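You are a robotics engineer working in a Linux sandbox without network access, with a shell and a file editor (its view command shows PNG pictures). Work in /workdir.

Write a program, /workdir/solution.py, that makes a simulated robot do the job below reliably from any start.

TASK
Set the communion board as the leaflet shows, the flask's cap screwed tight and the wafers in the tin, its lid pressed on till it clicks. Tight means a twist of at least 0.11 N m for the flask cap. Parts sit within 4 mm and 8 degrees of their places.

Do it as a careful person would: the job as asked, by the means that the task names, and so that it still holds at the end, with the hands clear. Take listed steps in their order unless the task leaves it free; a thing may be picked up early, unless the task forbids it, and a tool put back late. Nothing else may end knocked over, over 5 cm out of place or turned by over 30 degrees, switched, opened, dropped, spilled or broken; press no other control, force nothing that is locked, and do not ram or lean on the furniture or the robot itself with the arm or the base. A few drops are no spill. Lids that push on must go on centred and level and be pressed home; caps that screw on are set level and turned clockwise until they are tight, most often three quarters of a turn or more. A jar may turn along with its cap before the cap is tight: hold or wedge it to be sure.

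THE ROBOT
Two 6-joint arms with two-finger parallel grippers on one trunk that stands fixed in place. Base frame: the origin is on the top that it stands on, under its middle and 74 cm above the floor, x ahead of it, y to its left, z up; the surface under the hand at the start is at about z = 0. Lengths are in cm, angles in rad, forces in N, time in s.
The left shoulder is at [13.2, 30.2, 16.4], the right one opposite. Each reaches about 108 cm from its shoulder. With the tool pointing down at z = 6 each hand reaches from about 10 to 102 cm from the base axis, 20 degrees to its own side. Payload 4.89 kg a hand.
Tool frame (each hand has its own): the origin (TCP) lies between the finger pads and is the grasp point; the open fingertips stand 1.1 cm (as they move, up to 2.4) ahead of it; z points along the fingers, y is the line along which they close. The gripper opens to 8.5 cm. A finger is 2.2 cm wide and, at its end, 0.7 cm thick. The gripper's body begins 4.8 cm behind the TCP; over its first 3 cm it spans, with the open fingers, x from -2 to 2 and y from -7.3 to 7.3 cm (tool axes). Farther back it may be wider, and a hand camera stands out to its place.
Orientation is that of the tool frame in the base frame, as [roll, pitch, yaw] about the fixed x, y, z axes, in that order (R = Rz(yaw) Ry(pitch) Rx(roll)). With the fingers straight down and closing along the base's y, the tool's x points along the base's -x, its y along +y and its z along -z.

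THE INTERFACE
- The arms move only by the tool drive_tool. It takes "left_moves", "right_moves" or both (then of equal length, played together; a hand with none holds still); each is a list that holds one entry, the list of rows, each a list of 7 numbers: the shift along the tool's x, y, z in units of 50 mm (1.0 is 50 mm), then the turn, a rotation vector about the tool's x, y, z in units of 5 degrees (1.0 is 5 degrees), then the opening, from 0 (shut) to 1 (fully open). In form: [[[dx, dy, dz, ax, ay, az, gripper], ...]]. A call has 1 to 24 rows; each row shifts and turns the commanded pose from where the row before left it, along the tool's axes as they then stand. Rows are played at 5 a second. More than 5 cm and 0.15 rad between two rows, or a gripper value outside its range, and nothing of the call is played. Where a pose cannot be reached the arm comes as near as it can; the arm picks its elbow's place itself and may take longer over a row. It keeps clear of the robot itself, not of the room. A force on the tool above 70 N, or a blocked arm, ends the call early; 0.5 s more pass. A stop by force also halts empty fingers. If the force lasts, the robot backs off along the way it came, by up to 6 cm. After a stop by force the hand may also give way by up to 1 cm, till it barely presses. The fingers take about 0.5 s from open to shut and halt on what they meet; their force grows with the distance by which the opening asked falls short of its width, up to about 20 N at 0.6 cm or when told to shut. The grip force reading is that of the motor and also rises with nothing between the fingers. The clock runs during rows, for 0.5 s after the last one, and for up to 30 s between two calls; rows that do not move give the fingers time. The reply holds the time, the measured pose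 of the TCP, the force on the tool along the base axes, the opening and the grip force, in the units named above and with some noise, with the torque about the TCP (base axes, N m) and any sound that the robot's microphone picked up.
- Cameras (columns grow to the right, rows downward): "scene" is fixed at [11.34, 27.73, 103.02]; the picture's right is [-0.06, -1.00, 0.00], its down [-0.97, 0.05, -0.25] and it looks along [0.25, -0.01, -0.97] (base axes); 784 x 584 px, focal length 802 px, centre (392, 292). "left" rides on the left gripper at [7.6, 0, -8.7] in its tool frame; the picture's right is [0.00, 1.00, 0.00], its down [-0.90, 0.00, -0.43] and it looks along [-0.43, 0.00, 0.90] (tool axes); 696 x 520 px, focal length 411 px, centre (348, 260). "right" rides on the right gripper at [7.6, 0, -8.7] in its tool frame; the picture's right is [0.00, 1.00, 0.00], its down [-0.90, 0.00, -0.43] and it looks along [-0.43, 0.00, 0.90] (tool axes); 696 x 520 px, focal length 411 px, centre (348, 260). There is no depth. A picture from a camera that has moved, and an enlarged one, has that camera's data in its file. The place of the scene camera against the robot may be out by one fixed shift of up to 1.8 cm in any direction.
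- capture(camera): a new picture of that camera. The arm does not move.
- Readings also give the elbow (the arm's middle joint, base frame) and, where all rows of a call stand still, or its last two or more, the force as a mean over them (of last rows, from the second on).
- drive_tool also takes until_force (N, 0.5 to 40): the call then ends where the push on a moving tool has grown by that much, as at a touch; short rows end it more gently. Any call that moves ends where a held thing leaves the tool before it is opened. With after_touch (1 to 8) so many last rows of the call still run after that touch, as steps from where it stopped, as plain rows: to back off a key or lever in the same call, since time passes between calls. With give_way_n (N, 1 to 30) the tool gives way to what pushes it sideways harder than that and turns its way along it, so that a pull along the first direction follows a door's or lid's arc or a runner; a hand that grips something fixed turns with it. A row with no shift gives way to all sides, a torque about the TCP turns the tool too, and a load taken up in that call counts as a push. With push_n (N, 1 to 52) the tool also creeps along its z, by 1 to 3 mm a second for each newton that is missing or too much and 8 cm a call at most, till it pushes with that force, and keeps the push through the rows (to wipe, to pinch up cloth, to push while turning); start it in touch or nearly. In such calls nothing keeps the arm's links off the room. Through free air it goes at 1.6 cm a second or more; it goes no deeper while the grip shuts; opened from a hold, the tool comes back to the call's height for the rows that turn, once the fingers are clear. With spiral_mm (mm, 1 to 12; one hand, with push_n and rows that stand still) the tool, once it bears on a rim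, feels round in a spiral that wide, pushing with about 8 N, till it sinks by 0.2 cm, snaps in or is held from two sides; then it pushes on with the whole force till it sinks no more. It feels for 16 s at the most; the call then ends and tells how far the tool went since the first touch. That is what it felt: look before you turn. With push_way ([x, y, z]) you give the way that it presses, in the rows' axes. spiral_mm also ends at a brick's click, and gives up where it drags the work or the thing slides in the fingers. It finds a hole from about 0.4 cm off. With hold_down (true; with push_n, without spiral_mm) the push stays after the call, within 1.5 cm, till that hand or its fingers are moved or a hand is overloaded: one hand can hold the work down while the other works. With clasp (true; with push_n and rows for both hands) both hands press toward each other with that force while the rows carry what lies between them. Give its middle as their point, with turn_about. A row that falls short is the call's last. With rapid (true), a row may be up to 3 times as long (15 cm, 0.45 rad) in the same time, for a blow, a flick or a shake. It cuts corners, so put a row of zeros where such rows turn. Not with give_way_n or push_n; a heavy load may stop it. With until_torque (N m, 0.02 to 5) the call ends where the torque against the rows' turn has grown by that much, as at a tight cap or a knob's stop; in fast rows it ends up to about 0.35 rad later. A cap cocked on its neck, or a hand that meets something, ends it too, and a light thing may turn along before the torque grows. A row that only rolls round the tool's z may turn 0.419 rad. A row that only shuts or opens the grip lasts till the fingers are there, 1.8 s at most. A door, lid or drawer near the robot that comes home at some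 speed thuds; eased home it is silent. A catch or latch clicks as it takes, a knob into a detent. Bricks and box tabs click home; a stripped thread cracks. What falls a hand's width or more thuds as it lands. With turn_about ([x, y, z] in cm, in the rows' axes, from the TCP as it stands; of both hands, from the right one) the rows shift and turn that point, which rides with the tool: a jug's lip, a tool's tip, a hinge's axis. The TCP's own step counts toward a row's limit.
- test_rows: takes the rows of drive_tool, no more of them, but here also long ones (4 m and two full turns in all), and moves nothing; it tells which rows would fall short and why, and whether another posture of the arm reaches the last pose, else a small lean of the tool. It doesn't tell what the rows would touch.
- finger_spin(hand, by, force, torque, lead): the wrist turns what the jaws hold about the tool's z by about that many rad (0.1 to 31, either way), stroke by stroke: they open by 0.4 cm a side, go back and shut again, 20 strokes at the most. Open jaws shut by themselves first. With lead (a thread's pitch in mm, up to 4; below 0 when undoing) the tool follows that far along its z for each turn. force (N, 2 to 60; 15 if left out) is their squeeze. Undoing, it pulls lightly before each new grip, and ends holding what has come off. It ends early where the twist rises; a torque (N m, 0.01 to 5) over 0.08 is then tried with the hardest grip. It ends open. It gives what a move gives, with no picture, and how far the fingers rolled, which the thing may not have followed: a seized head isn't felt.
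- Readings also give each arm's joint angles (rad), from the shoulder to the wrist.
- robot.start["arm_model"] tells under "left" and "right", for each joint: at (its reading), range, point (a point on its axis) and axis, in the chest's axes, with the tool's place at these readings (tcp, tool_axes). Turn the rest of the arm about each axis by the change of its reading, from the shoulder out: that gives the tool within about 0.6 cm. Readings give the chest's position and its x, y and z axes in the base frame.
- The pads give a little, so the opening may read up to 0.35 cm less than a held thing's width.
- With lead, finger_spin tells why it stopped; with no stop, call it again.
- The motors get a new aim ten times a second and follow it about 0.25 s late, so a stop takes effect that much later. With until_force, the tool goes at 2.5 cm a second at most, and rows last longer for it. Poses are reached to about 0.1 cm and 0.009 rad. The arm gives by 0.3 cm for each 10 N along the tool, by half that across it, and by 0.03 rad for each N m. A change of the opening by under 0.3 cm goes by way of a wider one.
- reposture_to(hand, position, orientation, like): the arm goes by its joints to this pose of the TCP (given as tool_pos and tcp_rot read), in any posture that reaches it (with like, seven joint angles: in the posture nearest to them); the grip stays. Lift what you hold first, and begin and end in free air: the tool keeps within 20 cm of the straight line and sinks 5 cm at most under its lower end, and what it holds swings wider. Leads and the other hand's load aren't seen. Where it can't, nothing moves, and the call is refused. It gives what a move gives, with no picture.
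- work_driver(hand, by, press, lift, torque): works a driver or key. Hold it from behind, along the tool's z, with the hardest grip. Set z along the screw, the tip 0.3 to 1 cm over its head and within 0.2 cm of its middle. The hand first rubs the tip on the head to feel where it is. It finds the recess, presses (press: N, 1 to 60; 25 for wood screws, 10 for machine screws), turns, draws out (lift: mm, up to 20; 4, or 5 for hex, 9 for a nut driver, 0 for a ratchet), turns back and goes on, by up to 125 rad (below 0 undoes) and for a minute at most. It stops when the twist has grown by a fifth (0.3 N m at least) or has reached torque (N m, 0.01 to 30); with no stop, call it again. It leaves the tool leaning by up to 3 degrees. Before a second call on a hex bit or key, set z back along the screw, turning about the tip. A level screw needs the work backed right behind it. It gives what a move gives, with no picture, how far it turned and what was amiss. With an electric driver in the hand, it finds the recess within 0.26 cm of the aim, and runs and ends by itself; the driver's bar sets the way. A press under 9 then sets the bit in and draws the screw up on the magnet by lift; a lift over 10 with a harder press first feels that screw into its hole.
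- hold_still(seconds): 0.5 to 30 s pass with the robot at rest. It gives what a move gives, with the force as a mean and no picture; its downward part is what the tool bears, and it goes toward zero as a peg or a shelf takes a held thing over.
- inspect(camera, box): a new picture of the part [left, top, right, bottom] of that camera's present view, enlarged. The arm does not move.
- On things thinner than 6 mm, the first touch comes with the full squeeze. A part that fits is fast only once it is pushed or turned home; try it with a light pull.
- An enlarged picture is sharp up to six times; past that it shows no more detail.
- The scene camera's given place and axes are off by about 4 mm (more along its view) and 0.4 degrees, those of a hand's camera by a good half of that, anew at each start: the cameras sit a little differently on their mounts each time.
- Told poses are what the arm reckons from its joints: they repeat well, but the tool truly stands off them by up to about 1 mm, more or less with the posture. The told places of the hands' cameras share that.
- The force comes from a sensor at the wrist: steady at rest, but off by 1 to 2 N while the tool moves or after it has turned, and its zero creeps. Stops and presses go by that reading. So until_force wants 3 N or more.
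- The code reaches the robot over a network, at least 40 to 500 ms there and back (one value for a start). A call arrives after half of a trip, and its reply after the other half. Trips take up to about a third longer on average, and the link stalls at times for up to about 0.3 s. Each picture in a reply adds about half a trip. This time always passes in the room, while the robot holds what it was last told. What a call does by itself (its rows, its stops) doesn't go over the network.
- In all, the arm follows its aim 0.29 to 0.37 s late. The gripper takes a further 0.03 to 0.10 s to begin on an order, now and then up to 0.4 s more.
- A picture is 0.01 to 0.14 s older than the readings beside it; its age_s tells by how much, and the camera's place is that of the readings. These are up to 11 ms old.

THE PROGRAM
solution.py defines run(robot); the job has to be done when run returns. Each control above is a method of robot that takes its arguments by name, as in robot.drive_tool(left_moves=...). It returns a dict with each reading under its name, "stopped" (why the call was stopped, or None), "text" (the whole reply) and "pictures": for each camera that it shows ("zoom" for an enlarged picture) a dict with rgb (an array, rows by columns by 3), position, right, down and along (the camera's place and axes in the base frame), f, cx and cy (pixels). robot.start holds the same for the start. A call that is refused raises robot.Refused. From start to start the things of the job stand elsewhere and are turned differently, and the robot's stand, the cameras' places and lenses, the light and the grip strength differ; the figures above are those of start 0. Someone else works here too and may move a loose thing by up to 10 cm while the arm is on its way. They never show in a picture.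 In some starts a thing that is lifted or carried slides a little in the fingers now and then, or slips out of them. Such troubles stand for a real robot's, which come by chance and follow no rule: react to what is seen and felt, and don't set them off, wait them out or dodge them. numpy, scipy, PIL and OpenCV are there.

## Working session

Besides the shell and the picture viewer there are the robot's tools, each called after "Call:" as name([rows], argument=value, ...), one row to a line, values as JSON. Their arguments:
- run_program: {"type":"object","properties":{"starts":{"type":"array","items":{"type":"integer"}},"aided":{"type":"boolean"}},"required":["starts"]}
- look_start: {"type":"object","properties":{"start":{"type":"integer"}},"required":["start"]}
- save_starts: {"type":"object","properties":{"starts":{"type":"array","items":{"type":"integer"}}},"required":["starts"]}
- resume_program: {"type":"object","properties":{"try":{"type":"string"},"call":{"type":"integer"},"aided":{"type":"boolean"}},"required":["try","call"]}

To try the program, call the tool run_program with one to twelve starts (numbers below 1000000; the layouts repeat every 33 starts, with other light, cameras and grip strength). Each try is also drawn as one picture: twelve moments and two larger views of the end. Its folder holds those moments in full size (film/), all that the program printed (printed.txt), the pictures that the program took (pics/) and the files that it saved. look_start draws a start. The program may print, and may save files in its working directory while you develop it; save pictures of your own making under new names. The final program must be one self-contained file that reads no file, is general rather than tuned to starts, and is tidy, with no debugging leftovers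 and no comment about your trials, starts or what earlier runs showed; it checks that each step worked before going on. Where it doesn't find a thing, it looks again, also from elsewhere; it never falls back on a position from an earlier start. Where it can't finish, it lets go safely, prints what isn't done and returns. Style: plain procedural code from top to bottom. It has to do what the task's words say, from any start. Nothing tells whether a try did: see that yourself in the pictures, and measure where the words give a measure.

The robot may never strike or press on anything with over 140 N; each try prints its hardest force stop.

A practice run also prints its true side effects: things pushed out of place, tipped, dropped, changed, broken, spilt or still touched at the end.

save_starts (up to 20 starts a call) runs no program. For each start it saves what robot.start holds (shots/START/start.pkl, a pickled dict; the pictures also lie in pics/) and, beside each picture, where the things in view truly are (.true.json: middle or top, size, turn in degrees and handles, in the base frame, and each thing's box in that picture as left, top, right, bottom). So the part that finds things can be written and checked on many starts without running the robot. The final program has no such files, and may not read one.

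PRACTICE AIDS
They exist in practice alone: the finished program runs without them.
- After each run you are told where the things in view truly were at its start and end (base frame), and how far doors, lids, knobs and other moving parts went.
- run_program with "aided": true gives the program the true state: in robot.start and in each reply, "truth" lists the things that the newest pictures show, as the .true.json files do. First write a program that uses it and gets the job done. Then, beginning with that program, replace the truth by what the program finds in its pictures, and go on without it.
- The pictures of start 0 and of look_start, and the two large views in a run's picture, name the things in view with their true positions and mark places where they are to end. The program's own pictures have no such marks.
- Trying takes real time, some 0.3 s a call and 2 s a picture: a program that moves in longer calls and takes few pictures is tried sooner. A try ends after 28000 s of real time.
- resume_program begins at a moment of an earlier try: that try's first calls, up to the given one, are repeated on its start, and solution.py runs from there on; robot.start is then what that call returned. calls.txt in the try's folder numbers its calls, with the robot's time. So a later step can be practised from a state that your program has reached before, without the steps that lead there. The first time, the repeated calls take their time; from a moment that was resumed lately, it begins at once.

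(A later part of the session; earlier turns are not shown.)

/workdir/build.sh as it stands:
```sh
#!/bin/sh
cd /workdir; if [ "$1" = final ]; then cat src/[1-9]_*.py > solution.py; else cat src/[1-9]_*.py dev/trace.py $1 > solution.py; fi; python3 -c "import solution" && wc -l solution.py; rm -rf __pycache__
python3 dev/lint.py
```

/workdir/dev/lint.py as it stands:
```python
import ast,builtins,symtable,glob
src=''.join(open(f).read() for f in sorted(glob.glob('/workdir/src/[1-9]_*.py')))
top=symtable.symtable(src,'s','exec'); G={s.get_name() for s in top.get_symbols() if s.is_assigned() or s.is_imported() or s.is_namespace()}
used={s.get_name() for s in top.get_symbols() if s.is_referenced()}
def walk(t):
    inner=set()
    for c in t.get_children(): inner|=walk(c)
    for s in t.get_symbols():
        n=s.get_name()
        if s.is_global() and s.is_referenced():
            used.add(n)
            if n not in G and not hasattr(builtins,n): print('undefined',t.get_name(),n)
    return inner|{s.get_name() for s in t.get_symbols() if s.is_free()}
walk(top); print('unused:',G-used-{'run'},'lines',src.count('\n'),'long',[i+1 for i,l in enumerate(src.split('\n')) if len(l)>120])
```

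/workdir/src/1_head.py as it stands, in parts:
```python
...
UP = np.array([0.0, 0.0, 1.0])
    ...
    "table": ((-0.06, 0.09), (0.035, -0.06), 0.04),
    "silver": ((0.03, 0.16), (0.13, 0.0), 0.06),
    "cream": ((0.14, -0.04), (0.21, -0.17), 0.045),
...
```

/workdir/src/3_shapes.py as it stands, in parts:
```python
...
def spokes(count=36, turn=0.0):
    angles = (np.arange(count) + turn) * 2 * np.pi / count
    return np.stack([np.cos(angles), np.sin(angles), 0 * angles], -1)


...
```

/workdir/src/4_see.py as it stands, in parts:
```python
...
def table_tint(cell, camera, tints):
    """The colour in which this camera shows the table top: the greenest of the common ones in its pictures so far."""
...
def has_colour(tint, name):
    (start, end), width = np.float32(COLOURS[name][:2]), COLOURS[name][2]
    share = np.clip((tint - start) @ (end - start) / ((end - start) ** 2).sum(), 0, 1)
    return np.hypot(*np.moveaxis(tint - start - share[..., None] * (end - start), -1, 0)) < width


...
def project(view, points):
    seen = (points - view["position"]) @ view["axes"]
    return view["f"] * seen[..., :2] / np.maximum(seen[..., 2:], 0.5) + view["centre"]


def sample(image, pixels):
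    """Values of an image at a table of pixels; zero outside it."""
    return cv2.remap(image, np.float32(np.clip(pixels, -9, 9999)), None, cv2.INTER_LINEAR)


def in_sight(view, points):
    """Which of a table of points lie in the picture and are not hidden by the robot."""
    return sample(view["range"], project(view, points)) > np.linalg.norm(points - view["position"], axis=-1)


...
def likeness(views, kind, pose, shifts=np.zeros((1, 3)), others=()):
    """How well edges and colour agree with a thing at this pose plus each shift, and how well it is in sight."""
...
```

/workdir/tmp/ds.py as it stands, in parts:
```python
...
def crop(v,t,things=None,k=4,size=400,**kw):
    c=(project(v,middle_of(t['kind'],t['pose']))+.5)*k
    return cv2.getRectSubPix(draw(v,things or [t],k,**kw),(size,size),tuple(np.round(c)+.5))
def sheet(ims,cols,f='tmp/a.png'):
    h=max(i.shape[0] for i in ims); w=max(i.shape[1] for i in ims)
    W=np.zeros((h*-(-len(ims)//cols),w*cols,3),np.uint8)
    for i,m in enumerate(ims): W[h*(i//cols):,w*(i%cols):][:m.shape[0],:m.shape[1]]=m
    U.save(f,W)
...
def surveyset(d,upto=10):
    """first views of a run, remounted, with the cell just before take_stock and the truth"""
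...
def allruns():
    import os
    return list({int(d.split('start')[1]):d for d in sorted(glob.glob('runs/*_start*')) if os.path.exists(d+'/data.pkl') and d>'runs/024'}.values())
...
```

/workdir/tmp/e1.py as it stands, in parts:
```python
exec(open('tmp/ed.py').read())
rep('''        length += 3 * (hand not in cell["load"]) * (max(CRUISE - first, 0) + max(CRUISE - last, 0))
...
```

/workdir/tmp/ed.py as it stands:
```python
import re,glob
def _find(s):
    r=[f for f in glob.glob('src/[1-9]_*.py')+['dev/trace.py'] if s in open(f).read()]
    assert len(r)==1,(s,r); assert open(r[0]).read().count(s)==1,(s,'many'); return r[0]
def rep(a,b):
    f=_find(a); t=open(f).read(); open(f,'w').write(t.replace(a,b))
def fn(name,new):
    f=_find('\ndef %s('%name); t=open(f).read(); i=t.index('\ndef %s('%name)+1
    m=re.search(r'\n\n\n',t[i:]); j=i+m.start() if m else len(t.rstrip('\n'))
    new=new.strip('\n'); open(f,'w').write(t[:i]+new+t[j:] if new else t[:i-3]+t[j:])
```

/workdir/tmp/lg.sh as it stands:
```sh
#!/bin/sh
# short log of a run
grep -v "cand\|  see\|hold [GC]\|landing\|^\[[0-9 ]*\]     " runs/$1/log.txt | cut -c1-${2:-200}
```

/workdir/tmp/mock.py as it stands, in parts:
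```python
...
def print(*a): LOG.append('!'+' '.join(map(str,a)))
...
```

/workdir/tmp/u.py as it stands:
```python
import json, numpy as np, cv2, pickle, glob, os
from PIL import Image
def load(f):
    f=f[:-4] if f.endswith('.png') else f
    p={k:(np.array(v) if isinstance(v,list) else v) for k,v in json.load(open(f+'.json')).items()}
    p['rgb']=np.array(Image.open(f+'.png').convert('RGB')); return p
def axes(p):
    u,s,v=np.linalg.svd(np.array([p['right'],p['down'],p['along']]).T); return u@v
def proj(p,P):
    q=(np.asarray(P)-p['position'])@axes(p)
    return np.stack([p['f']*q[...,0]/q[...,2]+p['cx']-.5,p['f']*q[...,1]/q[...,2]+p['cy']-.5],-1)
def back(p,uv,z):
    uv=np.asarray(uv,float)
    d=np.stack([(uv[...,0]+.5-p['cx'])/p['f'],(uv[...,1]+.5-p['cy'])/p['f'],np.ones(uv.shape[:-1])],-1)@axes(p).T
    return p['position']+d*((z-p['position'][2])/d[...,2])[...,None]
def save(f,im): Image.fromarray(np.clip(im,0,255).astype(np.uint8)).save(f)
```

```bash
cd /workdir && time timeout 560 python3 tmp/stock.py 2>&1 | cut -c1-260 | tail -70
```

```text
025_start4 bare 0.52  ['cup'] []
029_start18 bare 0.54  ['cup'] []
032_start23 bare 0.55  ['flask'] []
031_start24 bare 0.53  ['wafers'] []
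033_start122 bare 0.57  ['flask'] []
038_start1013 bare 0.59  ['flask'] []
040_start1034 bare 0.58  ['cap'] []
041_start2014 bare 0.53  ['plate'] []
041_start2017 bare 0.58  [] [('cross', array([24.015, 43.125]))]
041_start2023 bare 0.56  ['cup'] [('wafers', array([22.503, 43.165]))]
041_start2026 bare 0.55  [] [('lid', array([22.255, 45.725])), ('flask', array([15.981, 37.545]))]
041_start2035 bare 0.59  [] [('cross', array([20.275, 39.149]))]
041_start2037 bare 0.56  ['wafers'] []
041_start2038 bare 0.57  [] [('lid', array([12.052, 24.829]))]
flask 0.3 true lowest [0.436 0.455 0.46  0.464] false 0.47 2026 [16. 38.] 0.15 1064 [ 9. 64.] 0.00 3 None other 0.00  0.00  0.00 
cap 0.58 true lowest [0.546 0.627 0.654 0.671] false 0.29 2026 [23. 45.] 0.27 2038 [13. 26.] 0.27 2023 [23. 43.] other 0.47 cross 0.47 cross 0.45 cross
nut None true lowest [0 0 0 0] false 0.62 130 None 0.59 2038 None 0.58 19 None other 0.00  0.00  0.00 
tin 0.45 true lowest [0.498 0.505 0.516 0.567] false 0.27 1036 [ 29. -14.] 0.25 2026 [ 30. -14.] 0.22 6 [30. -9.] other 0.58 plate 0.57 plate 0.56 plate
wafers 0.4 true lowest [0.516 0.53  0.54  0.576] false 0.58 2023 [23. 43.] 0.24 1064 [ 58. -15.] 0.17 28 [ 29. -14.] other 0.29 lid 0.27 plate 0.25 plate
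lid 0.5 true lowest [0.537 0.675 0.69  0.698] false 0.82 2038 [12. 25.] 0.76 2026 [22. 46.] 0.15 2035 [19. 38.] other 0.22 cap 0.21 cap 0.20 cross
plate 0.52 true lowest [0.338 0.579 0.607 0.64 ] false 0.37 1036 [ 30. -14.] 0.36 1038 [ 30. -19.] 0.35 1039 [ 30. -14.] other 0.53 tin 0.51 tin 0.50 tin
cross 0.4 true lowest [0.505 0.508 0.544 0.553] false 0.62 2035 [20. 39.] 0.58 2017 [24. 43.] 0.00 3 None other 0.00  0.00  0.00 
cup 0.4 true lowest [0.378 0.399 0.407 0.411] false 0.41 1038 [ 29. -18.] 0.39 2037 [ 29. -13.] 0.39 1054 [ 29. -18.] other 0.64 wafers 0.53 wafers 0.42 tin
p-margin None true lowest [0.066 0.149 0.163 0.166] false 0.00 3 None 0.00 4 None 0.00 5 None other 0.00  0.00  0.00 
t-margin None true lowest [0.163 0.183 0.196 0.209] false 0.00 3 None 0.00 4 None 0.00 5 None other 0.00  0.00  0.00 
w-margin None true lowest [0.    0.    0.026 0.098] false 0.00 3 None 0.00 4 None 0.00 5 None other 0.00  0.00  0.00 
real	9m13.743s
user	16m41.069s
sys	0m3.881s
```

```bash
cd /workdir && head -40 runs/041_start2014/log.txt | cut -c1-220; cat > tmp/q.py <<'E'
exec(open('tmp/ds.py').read())
cell,V,T=surveyset('runs/041_start2014')
ims=[]
for k in ('plate','wafers'):
  t=[t for t in T if t['kind']==k][0]
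  for v in V:
    s,w=likeness([v],k,t['pose'])
    if w[0]>.2:
        print(k,v['call'],s,w)
        ims.append(crop(v,t,k=3,size=240))
        m=dict(v,rgb=np.dstack([v['silver'],v['table'],v['cream']])*255)
        ims.append(crop(m,t,k=3,size=240))
sheet(ims,6)
E
python3 tmp/q.py
```

```text
[0 0] == survey
[34 53]   see board [-0.22 -0.07  0.13 -0.01] 0.87/2.2 
[34 53]   see board [ 0.   -0.2   0.14 -0.01] 0.81/2.0 
[34 53]   see board [-0.18 -0.35  0.1  -0.01] 0.85/2.0 
[34 53] calib right [ 0.05 -0.05  0.12] [ 0.24  0.17 -0.22] [30.1  14.56 -0.01  4.71  0.  ]
[34 53]    cand flask 0.00 0.53/3.0(43,47)
[34 53]    cand cap 0.00 0.79/3.0(35,53) 0.45/6.2(25,33) 0.31/2.4(19,46)
[34 53]    cand tin 0.00 0.69/7.1(14,18) 0.29/2.2(48,55) 0.27/4.5(30,42)
[34 53]    cand wafers 0.00
[34 53]    cand lid 0.00 0.78/2.0(20,47) 0.17/3.0(34,52)
[34 53]    cand plate 0.00 0.37/7.1(14,17) 0.34/4.5(30,42) 0.28/2.3(30,-14)
[34 53]    cand cross 0.00 0.55/5.5(25,33)
[34 53]    cand cup 0.00 0.72/8.2(41,17) 0.69/4.8(43,3) 0.69/5.8(43,32) 0.67/7.6(43,25) 0.64/2.3(47,53) 0.35/8.6(15,17)
[34 53] stock 9.0s 10 views cap[34.59 52.72 -0.    0.01 -0.  ] lid[19.57 47.21  0.    0.   -0.  ] cup[40.7  17.22  0.   -0.04 -0.  ] cup[42.78  2.53  0.   -0.02 -0.  ] tin[13.56 17.9  -0.   -0.01  0.  ] cup[42.76 32.41  
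[34 53] == search ['wafers', 'plate']
[41 75]    cand wafers 0.00
[41 75]    cand plate 0.00 0.42/5.3(30,41) 0.36/8.0(14,17) 0.28/2.3(30,-14)
[41 75] stock 2.9s 11 views missing ['wafers', 'plate']
[44 81]    cand wafers 0.00
[44 81]    cand wafers 1.57 0.23/3.6(48,56)
[44 81]    cand plate 0.00 0.50/6.3(30,41) 0.35/8.8(14,17) 0.28/2.3(30,-14)
[44 81]    cand plate 1.07 0.59/0.2(71,68) 0.52/6.0(30,44) 0.38/2.9(40,59)
[44 81] stock 45.2s 12 views plate[30.29 44.14  1.41  4.71  1.07] missing ['wafers']
[44 81]   route right [34.  42.  28.   2.6 -0.2] None 0.0s
[47 114]    cand wafers 0.00
[47 114]    cand wafers 1.57 0.23/3.6(48,56)
[47 114] stock 3.2s 13 views missing ['wafers']
[53 126]    cand wafers 0.00 0.16/7.7(31,43)
[53 126]    cand wafers 1.57 0.25/4.5(48,55)
[53 126] stock 3.5s 13 views missing ['wafers']
[56 131]   route right [30.  38.  24.   2.3 -0.3] None 0.0s
[62 140]   route left [36. 52. 32.  0.  0.] None 0.2s
[62 140]   route left [54. 50. 32.  0.  0.] None 0.2s
[62 140]   route left [36.  46.  32.  -2.2  0. ] None 0.2s
[62 140]   route left [38.  34.  32.  -2.6  0. ] None 0.2s
[62 140]   route left [30.  58.  32.  -1.6  0. ] None 0.2s
[69 155]    cand wafers 0.00 0.16/7.6(31,43)
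[69 155]    cand wafers 1.57 0.25/4.5(48,55)
[69 155] stock 3.6s 13 views missing ['wafers']
[73 171]    cand wafers 0.00 0.18/7.2(31,43)
plate 5 [0.421] [0.319]
plate 8 [0.341] [0.24]
plate 11 [0.349] [0.48]
plate 14 [0.606] [0.678]
plate 17 [0.333] [0.968]
plate 20 [0.052] [0.845]
plate 23 [0.16] [0.712]
plate 30 [0.266] [0.282]
wafers 14 [0.301] [0.232]
wafers 17 [0.558] [0.678]
wafers 20 [0.608] [0.788]
wafers 23 [0.669] [0.598]
```

View /workdir/tmp/a.png

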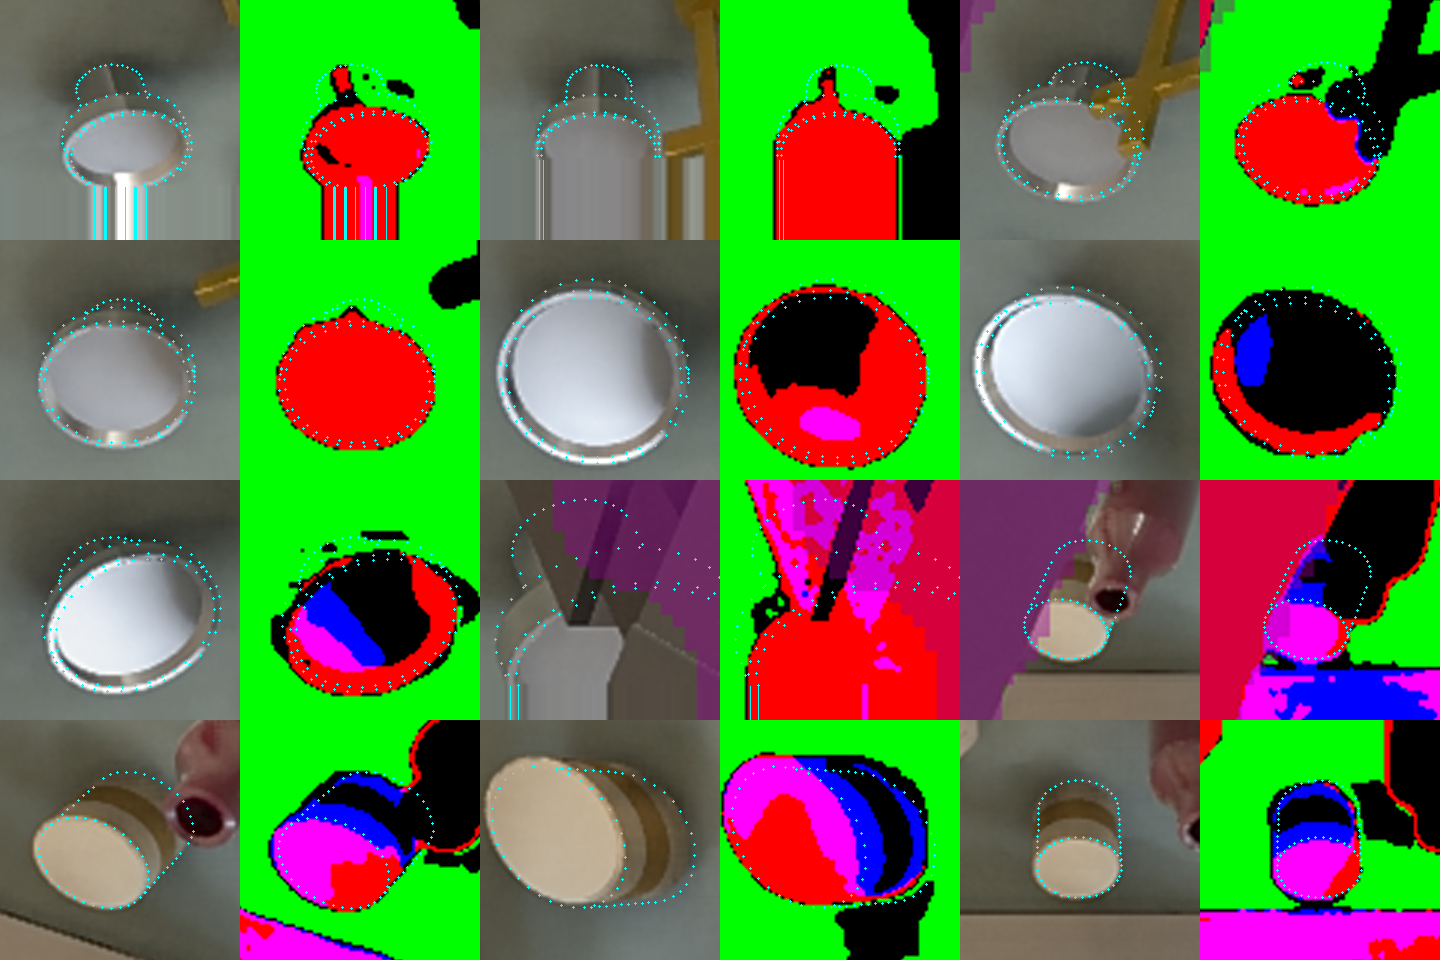

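```bash
cd /workdir && cat > tmp/q.py <<'E'
exec(open('tmp/ds.py').read())
from multiprocessing import Pool
_cm=colour_masks
def colour_masks(cell, view, rgb):
    soft = np.log(cv2.GaussianBlur(rgb, (0, 0), 1.2) + 8)
    tint, bright = soft[..., ::2] - soft[..., 1:2], soft.max(-1) > np.log(36)
    tt=table_tint(cell, view["camera"], tint[bright & (view["range"] > 900)])
    tint -= tt
    table = np.float32(has_colour(tint, "table") & bright & (view["range"] > 900))
    tint -= cv2.blur(tint * table[..., None], (121, 121)) / (cv2.blur(table, (121, 121))[..., None] + 0.03)
    return dict(tint=np.dstack([tint,soft[...,1]-np.median(soft[...,1][table>0])]),tt=tt)
def one(d):
    cell,V,T=surveyset(d); out=[]
    for t in T:
        k=t['kind']
        if k not in('plate','wafers','tin','lid','cap'): continue
        r,z={'plate':(2,2.7),'wafers':(1.2,3.3),'tin':(1.2,1.5),'lid':(1.9,1.8),'cap':(.8,1.6)}[k]
        pts=t['pose'][:3]+z*UP+np.linspace(.2,1,4)[:,None,None]*r*spokes(8)
        for v in V:
            if in_sight(v,pts).all():
                out.append((k,d,v['call'],sample(v['tint'],project(v,pts)).reshape(-1,3)))
    return out
if __name__=='__main__':
    with Pool(2) as p: A=sum(p.map(one,allruns()),[])
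    pickle.dump(A,open('tmp/tints.pkl','wb'))
E
time python3 tmp/q.py; cat > tmp/q2.py <<'E'
exec(open('tmp/ds.py').read())
A=pickle.load(open('tmp/tints.pkl','rb'))
im=np.zeros((900,900,3),np.uint8)
def px(t): return (np.array(t)[...,:2]*[1000,-1000]+[300,450]).astype(int)
g=np.dstack(np.meshgrid((np.arange(900)-300)/1000,-(np.arange(900)-450)/1000)).astype(np.float32)
for n,c in (('table',(0,50,0)),('silver',(50,50,50)),('cream',(50,50,0)),('wood',(50,20,0)),('red',(50,0,20))): im[has_colour(g,n)]+=np.uint8(c)
for k,d,c,t in A:
    col={'plate':(0,255,255),'wafers':(255,255,0),'tin':(255,0,255),'lid':(255,100,0),'cap':(255,0,0)}[k]
    for q in px(t[::2]): cv2.circle(im,tuple(map(int,q)),1 if '2014' not in d else 3,col,-1)
U.save('tmp/a.png',im)
E
python3 tmp/q2.py
```

```text
real	0m59.613s
user	1m44.878s
sys	0m4.527s
```

View /workdir/tmp/a.png

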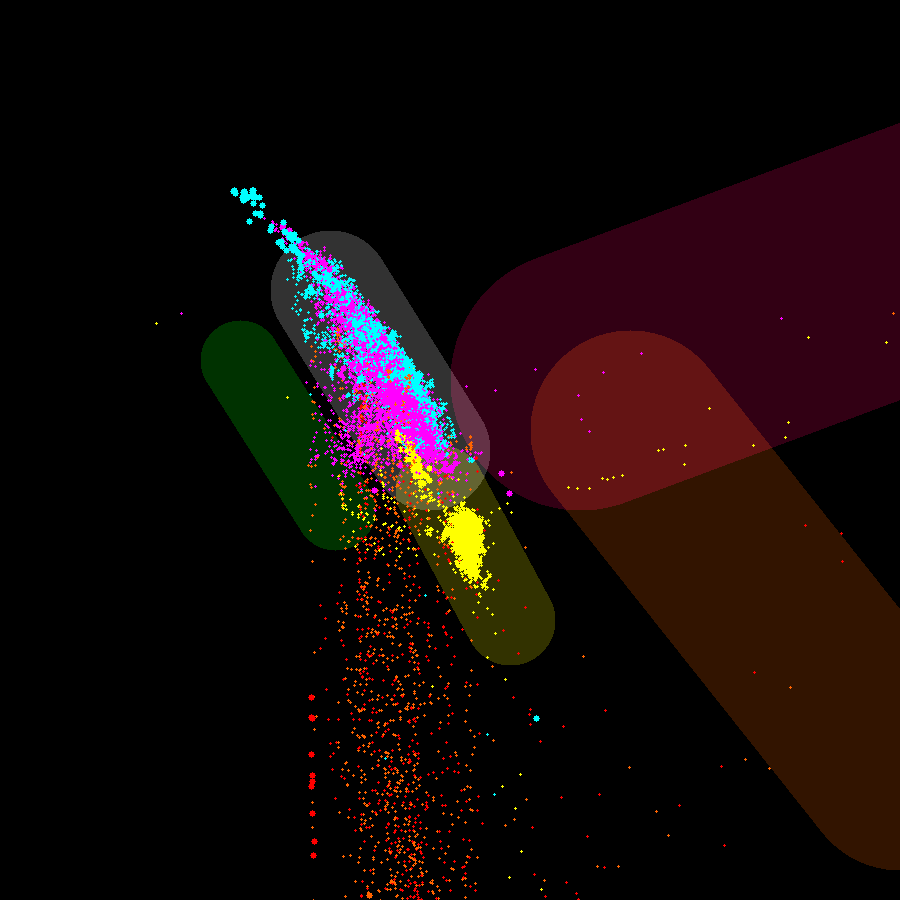

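```bash
cd /workdir && python3 - <<'E'
exec(open('tmp/ed.py').read())
rep('"silver": ((0.03, 0.16), (0.13, 0.0), 0.06)','"silver": ((-0.04, 0.27), (0.13, 0.0), 0.06)')
E
grep -n '"silver": ((' src/1_head.py; ls runs/041_start2034; sh tmp/lg.sh 041_start2034 170 | sed -n '/SETBACK/,$p' | head -70
```

```text
101:    "silver": ((-0.04, 0.27), (0.13, 0.0), 0.06),
calls.txt
data.pkl
fails.pkl
fault.txt
film
film.png
log.txt
pics
printed.txt
solution.py
[496 816] !! SETBACK the cup slipped out of the fingers
[501 823] == do_step ('cup', (8.4, -4.2), 0.8, 2.4)
[504 829] stock 2.2s 2 views missing ['cup']
[508 839] stock 2.4s 3 views missing ['cup']
[512 853] stock 3.0s 4 views missing ['cup']
[521 876] stock 13.6s 5 views cup[ 28.6  -11.25   1.19   0.4    1.47] missing []
[521 876] !! SETBACK no hand can get at the cup
[521 876] == do_step ('cup', (8.4, -4.2), 0.8, 2.4)
[528 910] stock 4.0s 2 views cup[ 30.84 -12.9    1.19   4.71   1.47] missing []
[528 910] plan 2.5s cup[ 30.84 -12.9    1.19   4.71   1.47] right cost 15.1 pick [ 30.84 -17.56   2.94   7.85  -0.26] park 2.88 ASIDE
[531 922] !! SETBACK the cup is not where it was
[531 922] == do_step ('cup', (8.4, -4.2), 0.8, 2.4)
[534 928] stock 5.2s 2 views missing ['cup']
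[538 940] stock 6.9s 3 views missing ['cup']
[542 959] stock 6.4s 4 views missing ['cup']
[546 975] stock 11.6s 5 views missing ['cup']
[549 990] stock 13.2s 6 views missing ['cup']
[549 990]   route right [34.  42.  28.   2.6 -0.2] None 0.0s
[552 1008] stock 14.0s 7 views missing ['cup']
[552 1008]   route left [41.   35.41 64.    0.2   0.  ] None 0.0s
[561 1044] stock 18.1s 8 views missing ['cup']
[564 1065] stock 16.5s 9 views missing ['cup']
[571 1095] stock 24.8s 10 views missing ['cup']
[574 1123] stock 25.9s 11 views missing ['cup']
[578 1157] stock 24.5s 12 views missing ['cup']
[581 1185] stock 27.4s 13 views missing ['cup']
[584 1217] stock 26.0s 13 views missing ['cup']
[592 1264] stock 34.6s 13 views missing ['cup']
[596 1306] stock 27.7s 13 views cup[ 29.16 -10.99   1.19  -0.     1.47] missing []
[596 1306] plan 2.1s cup[ 29.16 -10.99   1.19  -0.     1.47] left cost 15.6 pick [ 34.04 -10.99   2.74   3.14  -0.79] park 0.00 
[605 1357] !! SETBACK the cup is not where it was
[605 1357] == do_step ('cup', (8.4, -4.2), 0.8, 2.4)
[609 1366] stock 6.1s 2 views missing ['cup']
[613 1380] stock 6.2s 3 views missing ['cup']
[617 1398] stock 6.2s 4 views missing ['cup']
[627 1426] stock 12.0s 5 views missing ['cup']
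[630 1442] stock 14.3s 6 views missing ['cup']
[630 1442]   route right [34.  42.  28.   2.6 -0.2] None 0.0s
[633 1460] stock 18.5s 7 views missing ['cup']
[633 1460]   route left [41.   35.41 64.    0.2   0.  ] None 0.0s
[642 1501] stock 17.9s 8 views missing ['cup']
[645 1522] stock 22.9s 9 views missing ['cup']
[652 1558] stock 27.0s 10 views missing ['cup']
[655 1588] stock 28.3s 11 views missing ['cup']
[659 1624] stock 28.2s 12 views missing ['cup']
[662 1656] stock 28.9s 13 views missing ['cup']
[665 1690] stock 32.0s 13 views missing ['cup']
[673 1740] stock 35.6s 13 views missing ['cup']
[677 1782] stock 29.7s 13 views missing ['cup']
[684 1824] stock 34.5s 13 views missing ['cup']
[687 1858] stock 32.0s 13 views missing ['cup']
[690 1892] stock 38.7s 13 views missing ['cup']
[693 1926] stock 36.2s 13 views missing ['cup']
[696 1959] stock 38.2s 13 views missing ['cup']
[699 1994] stock 39.6s 13 views missing ['cup']
[702 2029] stock 34.5s 13 views missing ['cup']
[708 2067] stock 10.4s 13 views missing ['cup']
[712 2085] stock 10.4s 13 views missing ['cup']
[716 2107] stock 11.4s 13 views missing ['cup']
[720 2128] stock 38.0s 13 views missing ['cup']
[723 2161] stock 33.0s 13 views missing ['cup']
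[723 2161]   route right [34.  42.  28.   2.6 -0.2] None 0.0s
[726 2195] stock 35.2s 13 views missing ['cup']
[726 2195]   route left [41.   35.41 64.    0.2   0.  ] None 0.0s
[735 2247] stock 35.5s 13 views missing ['cup']
[738 2280] stock 35.5s 13 views missing ['cup']
[745 2323] stock 30.7s 13 views missing ['cup']
[748 2356] stock 32.8s 13 views missing ['cup']
[752 2394] stock 32.9s 13 views missing ['cup']
[755 2427] stock 33.0s 13 views missing ['cup']
```

```bash
cd /workdir && grep -n "" runs/041_start2034/log.txt | sed -n '/do_step (.cup., (8.4/,+22p' | head -40 | cut -c1-220; ls runs/041_start2034/film; ls runs/041_start2034/pics | wc -l
```

```text
329:[479 791] == do_step ('cup', (8.4, -4.2), 0.8, 2.4)
330:[479 791] plan 0.1s cup[31.41 50.56  0.    0.01  0.  ] left cost 2.1 pick [31.41 50.56  4.6   6.03  0.  ] park 0.00 
331:[483 799]   see cup [-0.26 -0.04 -0.    0.  ] 0.67/2.2 
332:[486 801]     l {'until_force': 6} [31.17, 50.55, 4.61] F [0.0, -0.4, 0.1] Tz 0.03 g 4.8   
333:[487 803]     l {'until_force': 25} [31.16, 50.54, 4.62] F [0.0, 0.3, 0.0] Tz 0.0 g 4.8   
334:[488 804]     l {'until_force': 25} [31.16, 50.55, 4.61] F [-0.2, -0.2, 0.4] Tz 0.01 g 4.8   
335:[489 806]     l {'until_force': 25} [31.13, 50.46, 4.57] F [0.3, 0.3, -1.0] Tz 0.0 g 4.8   
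336:[491 809]   hold G cup [ 0.05 -0.05  0.    0.    0.  ] 0.65 gap 3.17
337:[496 810]     l {} [29.32, 42.57, 15.3] F [-0.9, 0.9, -0.7] Tz -0.04 g 0.0 the held thing left the tool thud 
338:[496 816] !! SETBACK the cup slipped out of the fingers
339:[501 823]   see board [ 0.03 -0.   -0.02  0.  ] 0.78/1.3 
340:[501 823]   see cap [ 0.01  0.05 -0.   -0.  ] 0.81/1.3 
341:[501 823]   see lid [-0.01 -0.09 -0.   -0.01] 0.84/1.4 
342:[501 823]   see plate [-0.05 -0.03  0.    0.  ] 0.83/1.3 
343:[501 823]   see cross [ 0.01 -0.03 -0.   -0.  ] 0.49/1.2 
344:[501 823]   see cup [-0.01 -0.03  0.    0.  ] 0.86/1.4 
345:[501 823]   see cup [-0.08 -0.09  0.   -0.  ] 0.87/1.5 
346:[501 823]   see cup [ 0.09  0.    0.   -0.  ] 0.87/1.4 
347:[501 823] == do_step ('cup', (8.4, -4.2), 0.8, 2.4)
348:[504 829]    cand cup 0.00 0.82/2.2(23,25) 0.37/2.2(22,20) 0.23/0.9(35,60) 0.21/0.6(51,25) 0.19/1.2(50,36) 0.17/0.9(39,59)
349:[504 829]    cand cup 1.47 0.41/2.2(21,25) 0.37/2.2(22,19) 0.23/2.2(20,27) 0.22/1.0(35,60) 0.16/0.5(29,64) 0.16/0.6(36,61)
350:[504 829] stock 2.2s 2 views missing ['cup']
351:[508 839]    cand cup 0.00 0.53/3.5(23,25) 0.32/2.7(22,20) 0.25/0.3(10,47) 0.21/0.6(51,25) 0.19/1.2(50,36) 0.17/2.1(39,59)
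361:[521 876] == do_step ('cup', (8.4, -4.2), 0.8, 2.4)
362:[528 910]    cand cup 0.00 0.33/2.8(29,-5) 0.29/3.0(26,-10) 0.25/3.1(31,-15) 0.24/3.1(28,-13) 0.23/2.8(32,-5) 0.23/3.1(32,-13)
363:[528 910]    cand cup 1.47 0.56/3.3(31,-13) 0.53/3.3(27,-13) 0.36/3.0(30,-4) 0.33/3.3(28,-13) 0.30/3.0(28,-4) 0.27/3.3(30,-11)
364:[528 910] stock 4.0s 2 views cup[ 30.84 -12.9    1.19   4.71   1.47] missing []
365:[528 910] plan 2.5s cup[ 30.84 -12.9    1.19   4.71   1.47] right cost 15.1 pick [ 30.84 -17.56   2.94   7.85  -0.26] park 2.88 ASIDE
366:[531 922]   see cup [ 0.94  0.87  0.   -0.02] 0.28/2.2 NO
367:[531 922] !! SETBACK the cup is not where it was
368:[531 922] == do_step ('cup', (8.4, -4.2), 0.8, 2.4)
369:[534 928]    cand cup 0.00 0.38/3.7(29,-5) 0.30/3.3(29,-13) 0.27/3.5(29,-3) 0.21/3.8(31,-15) 0.20/3.3(27,-15) 0.19/1.9(26,-10)
370:[534 928]    cand cup 1.47 0.29/3.9(32,-13) 0.28/0.8(53,5) 0.28/3.1(29,-1) 0.26/3.7(27,-13) 0.25/3.9(29,-13) 0.24/2.9(29,-6)
371:[534 928] stock 5.2s 2 views missing ['cup']
372:[538 940]    cand cup 0.00 0.24/5.3(31,-15) 0.23/4.8(29,-3) 0.21/4.7(27,-15) 0.19/4.8(31,-3) 0.19/5.0(29,-10) 0.18/5.3(31,-13)
373:[538 940]    cand cup 1.47 0.35/5.5(31,-13) 0.30/5.2(27,-13) 0.28/0.8(53,5) 0.21/5.5(30,-13) 0.20/4.5(30,-13) 0.19/5.4(29,-10)
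374:[538 940] stock 6.9s 3 views missing ['cup']
375:[542 959]    cand cup 0.00 0.24/6.8(31,-15) 0.23/6.6(29,-5) 0.22/5.7(29,-3) 0.19/5.9(31,-3) 0.19/6.8(32,-13) 0.18/6.1(27,-15)
376:[542 959]    cand cup 1.47 0.31/7.2(31,-13) 0.29/7.1(29,-9) 0.28/0.8(53,5) 0.28/6.9(29,-5) 0.28/7.1(29,-13) 0.24/7.1(29,-12)
377:[542 959] stock 6.4s 4 views missing ['cup']
00_0s.png
01_90s.png
02_192s.png
03_375s.png
04_720s.png
05_1004s.png
06_1411s.png
07_1989s.png
08_2786s.png
09_3299s.png
10_3887s.png
11_4354s.png
360
```

View /workdir/runs/041_start2034/film.png

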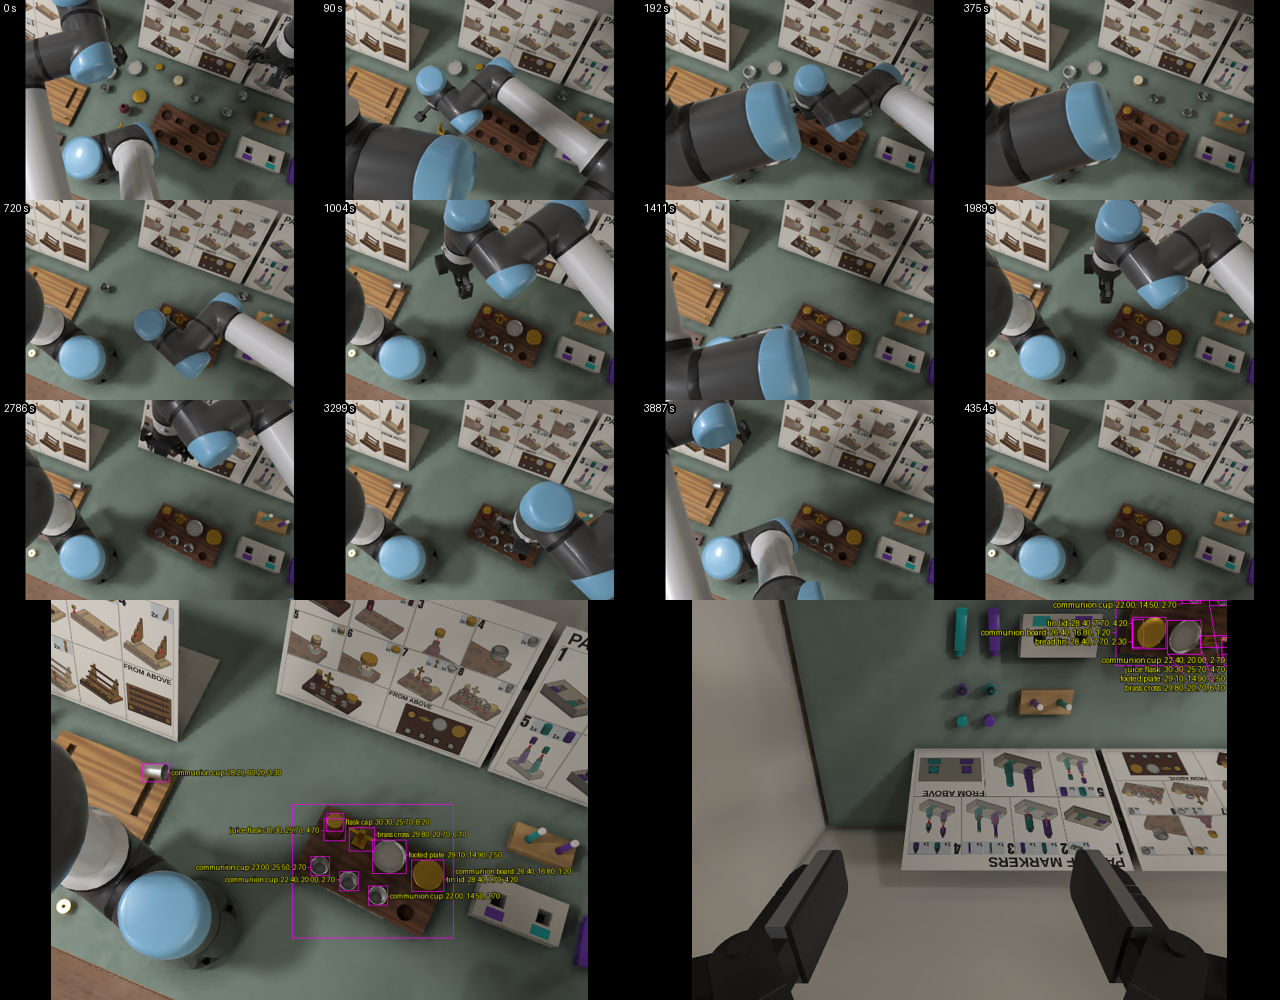

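```bash
cd /workdir && ./build.sh
```

```text
1848 solution.py
unused: set() lines 1788 long []
```

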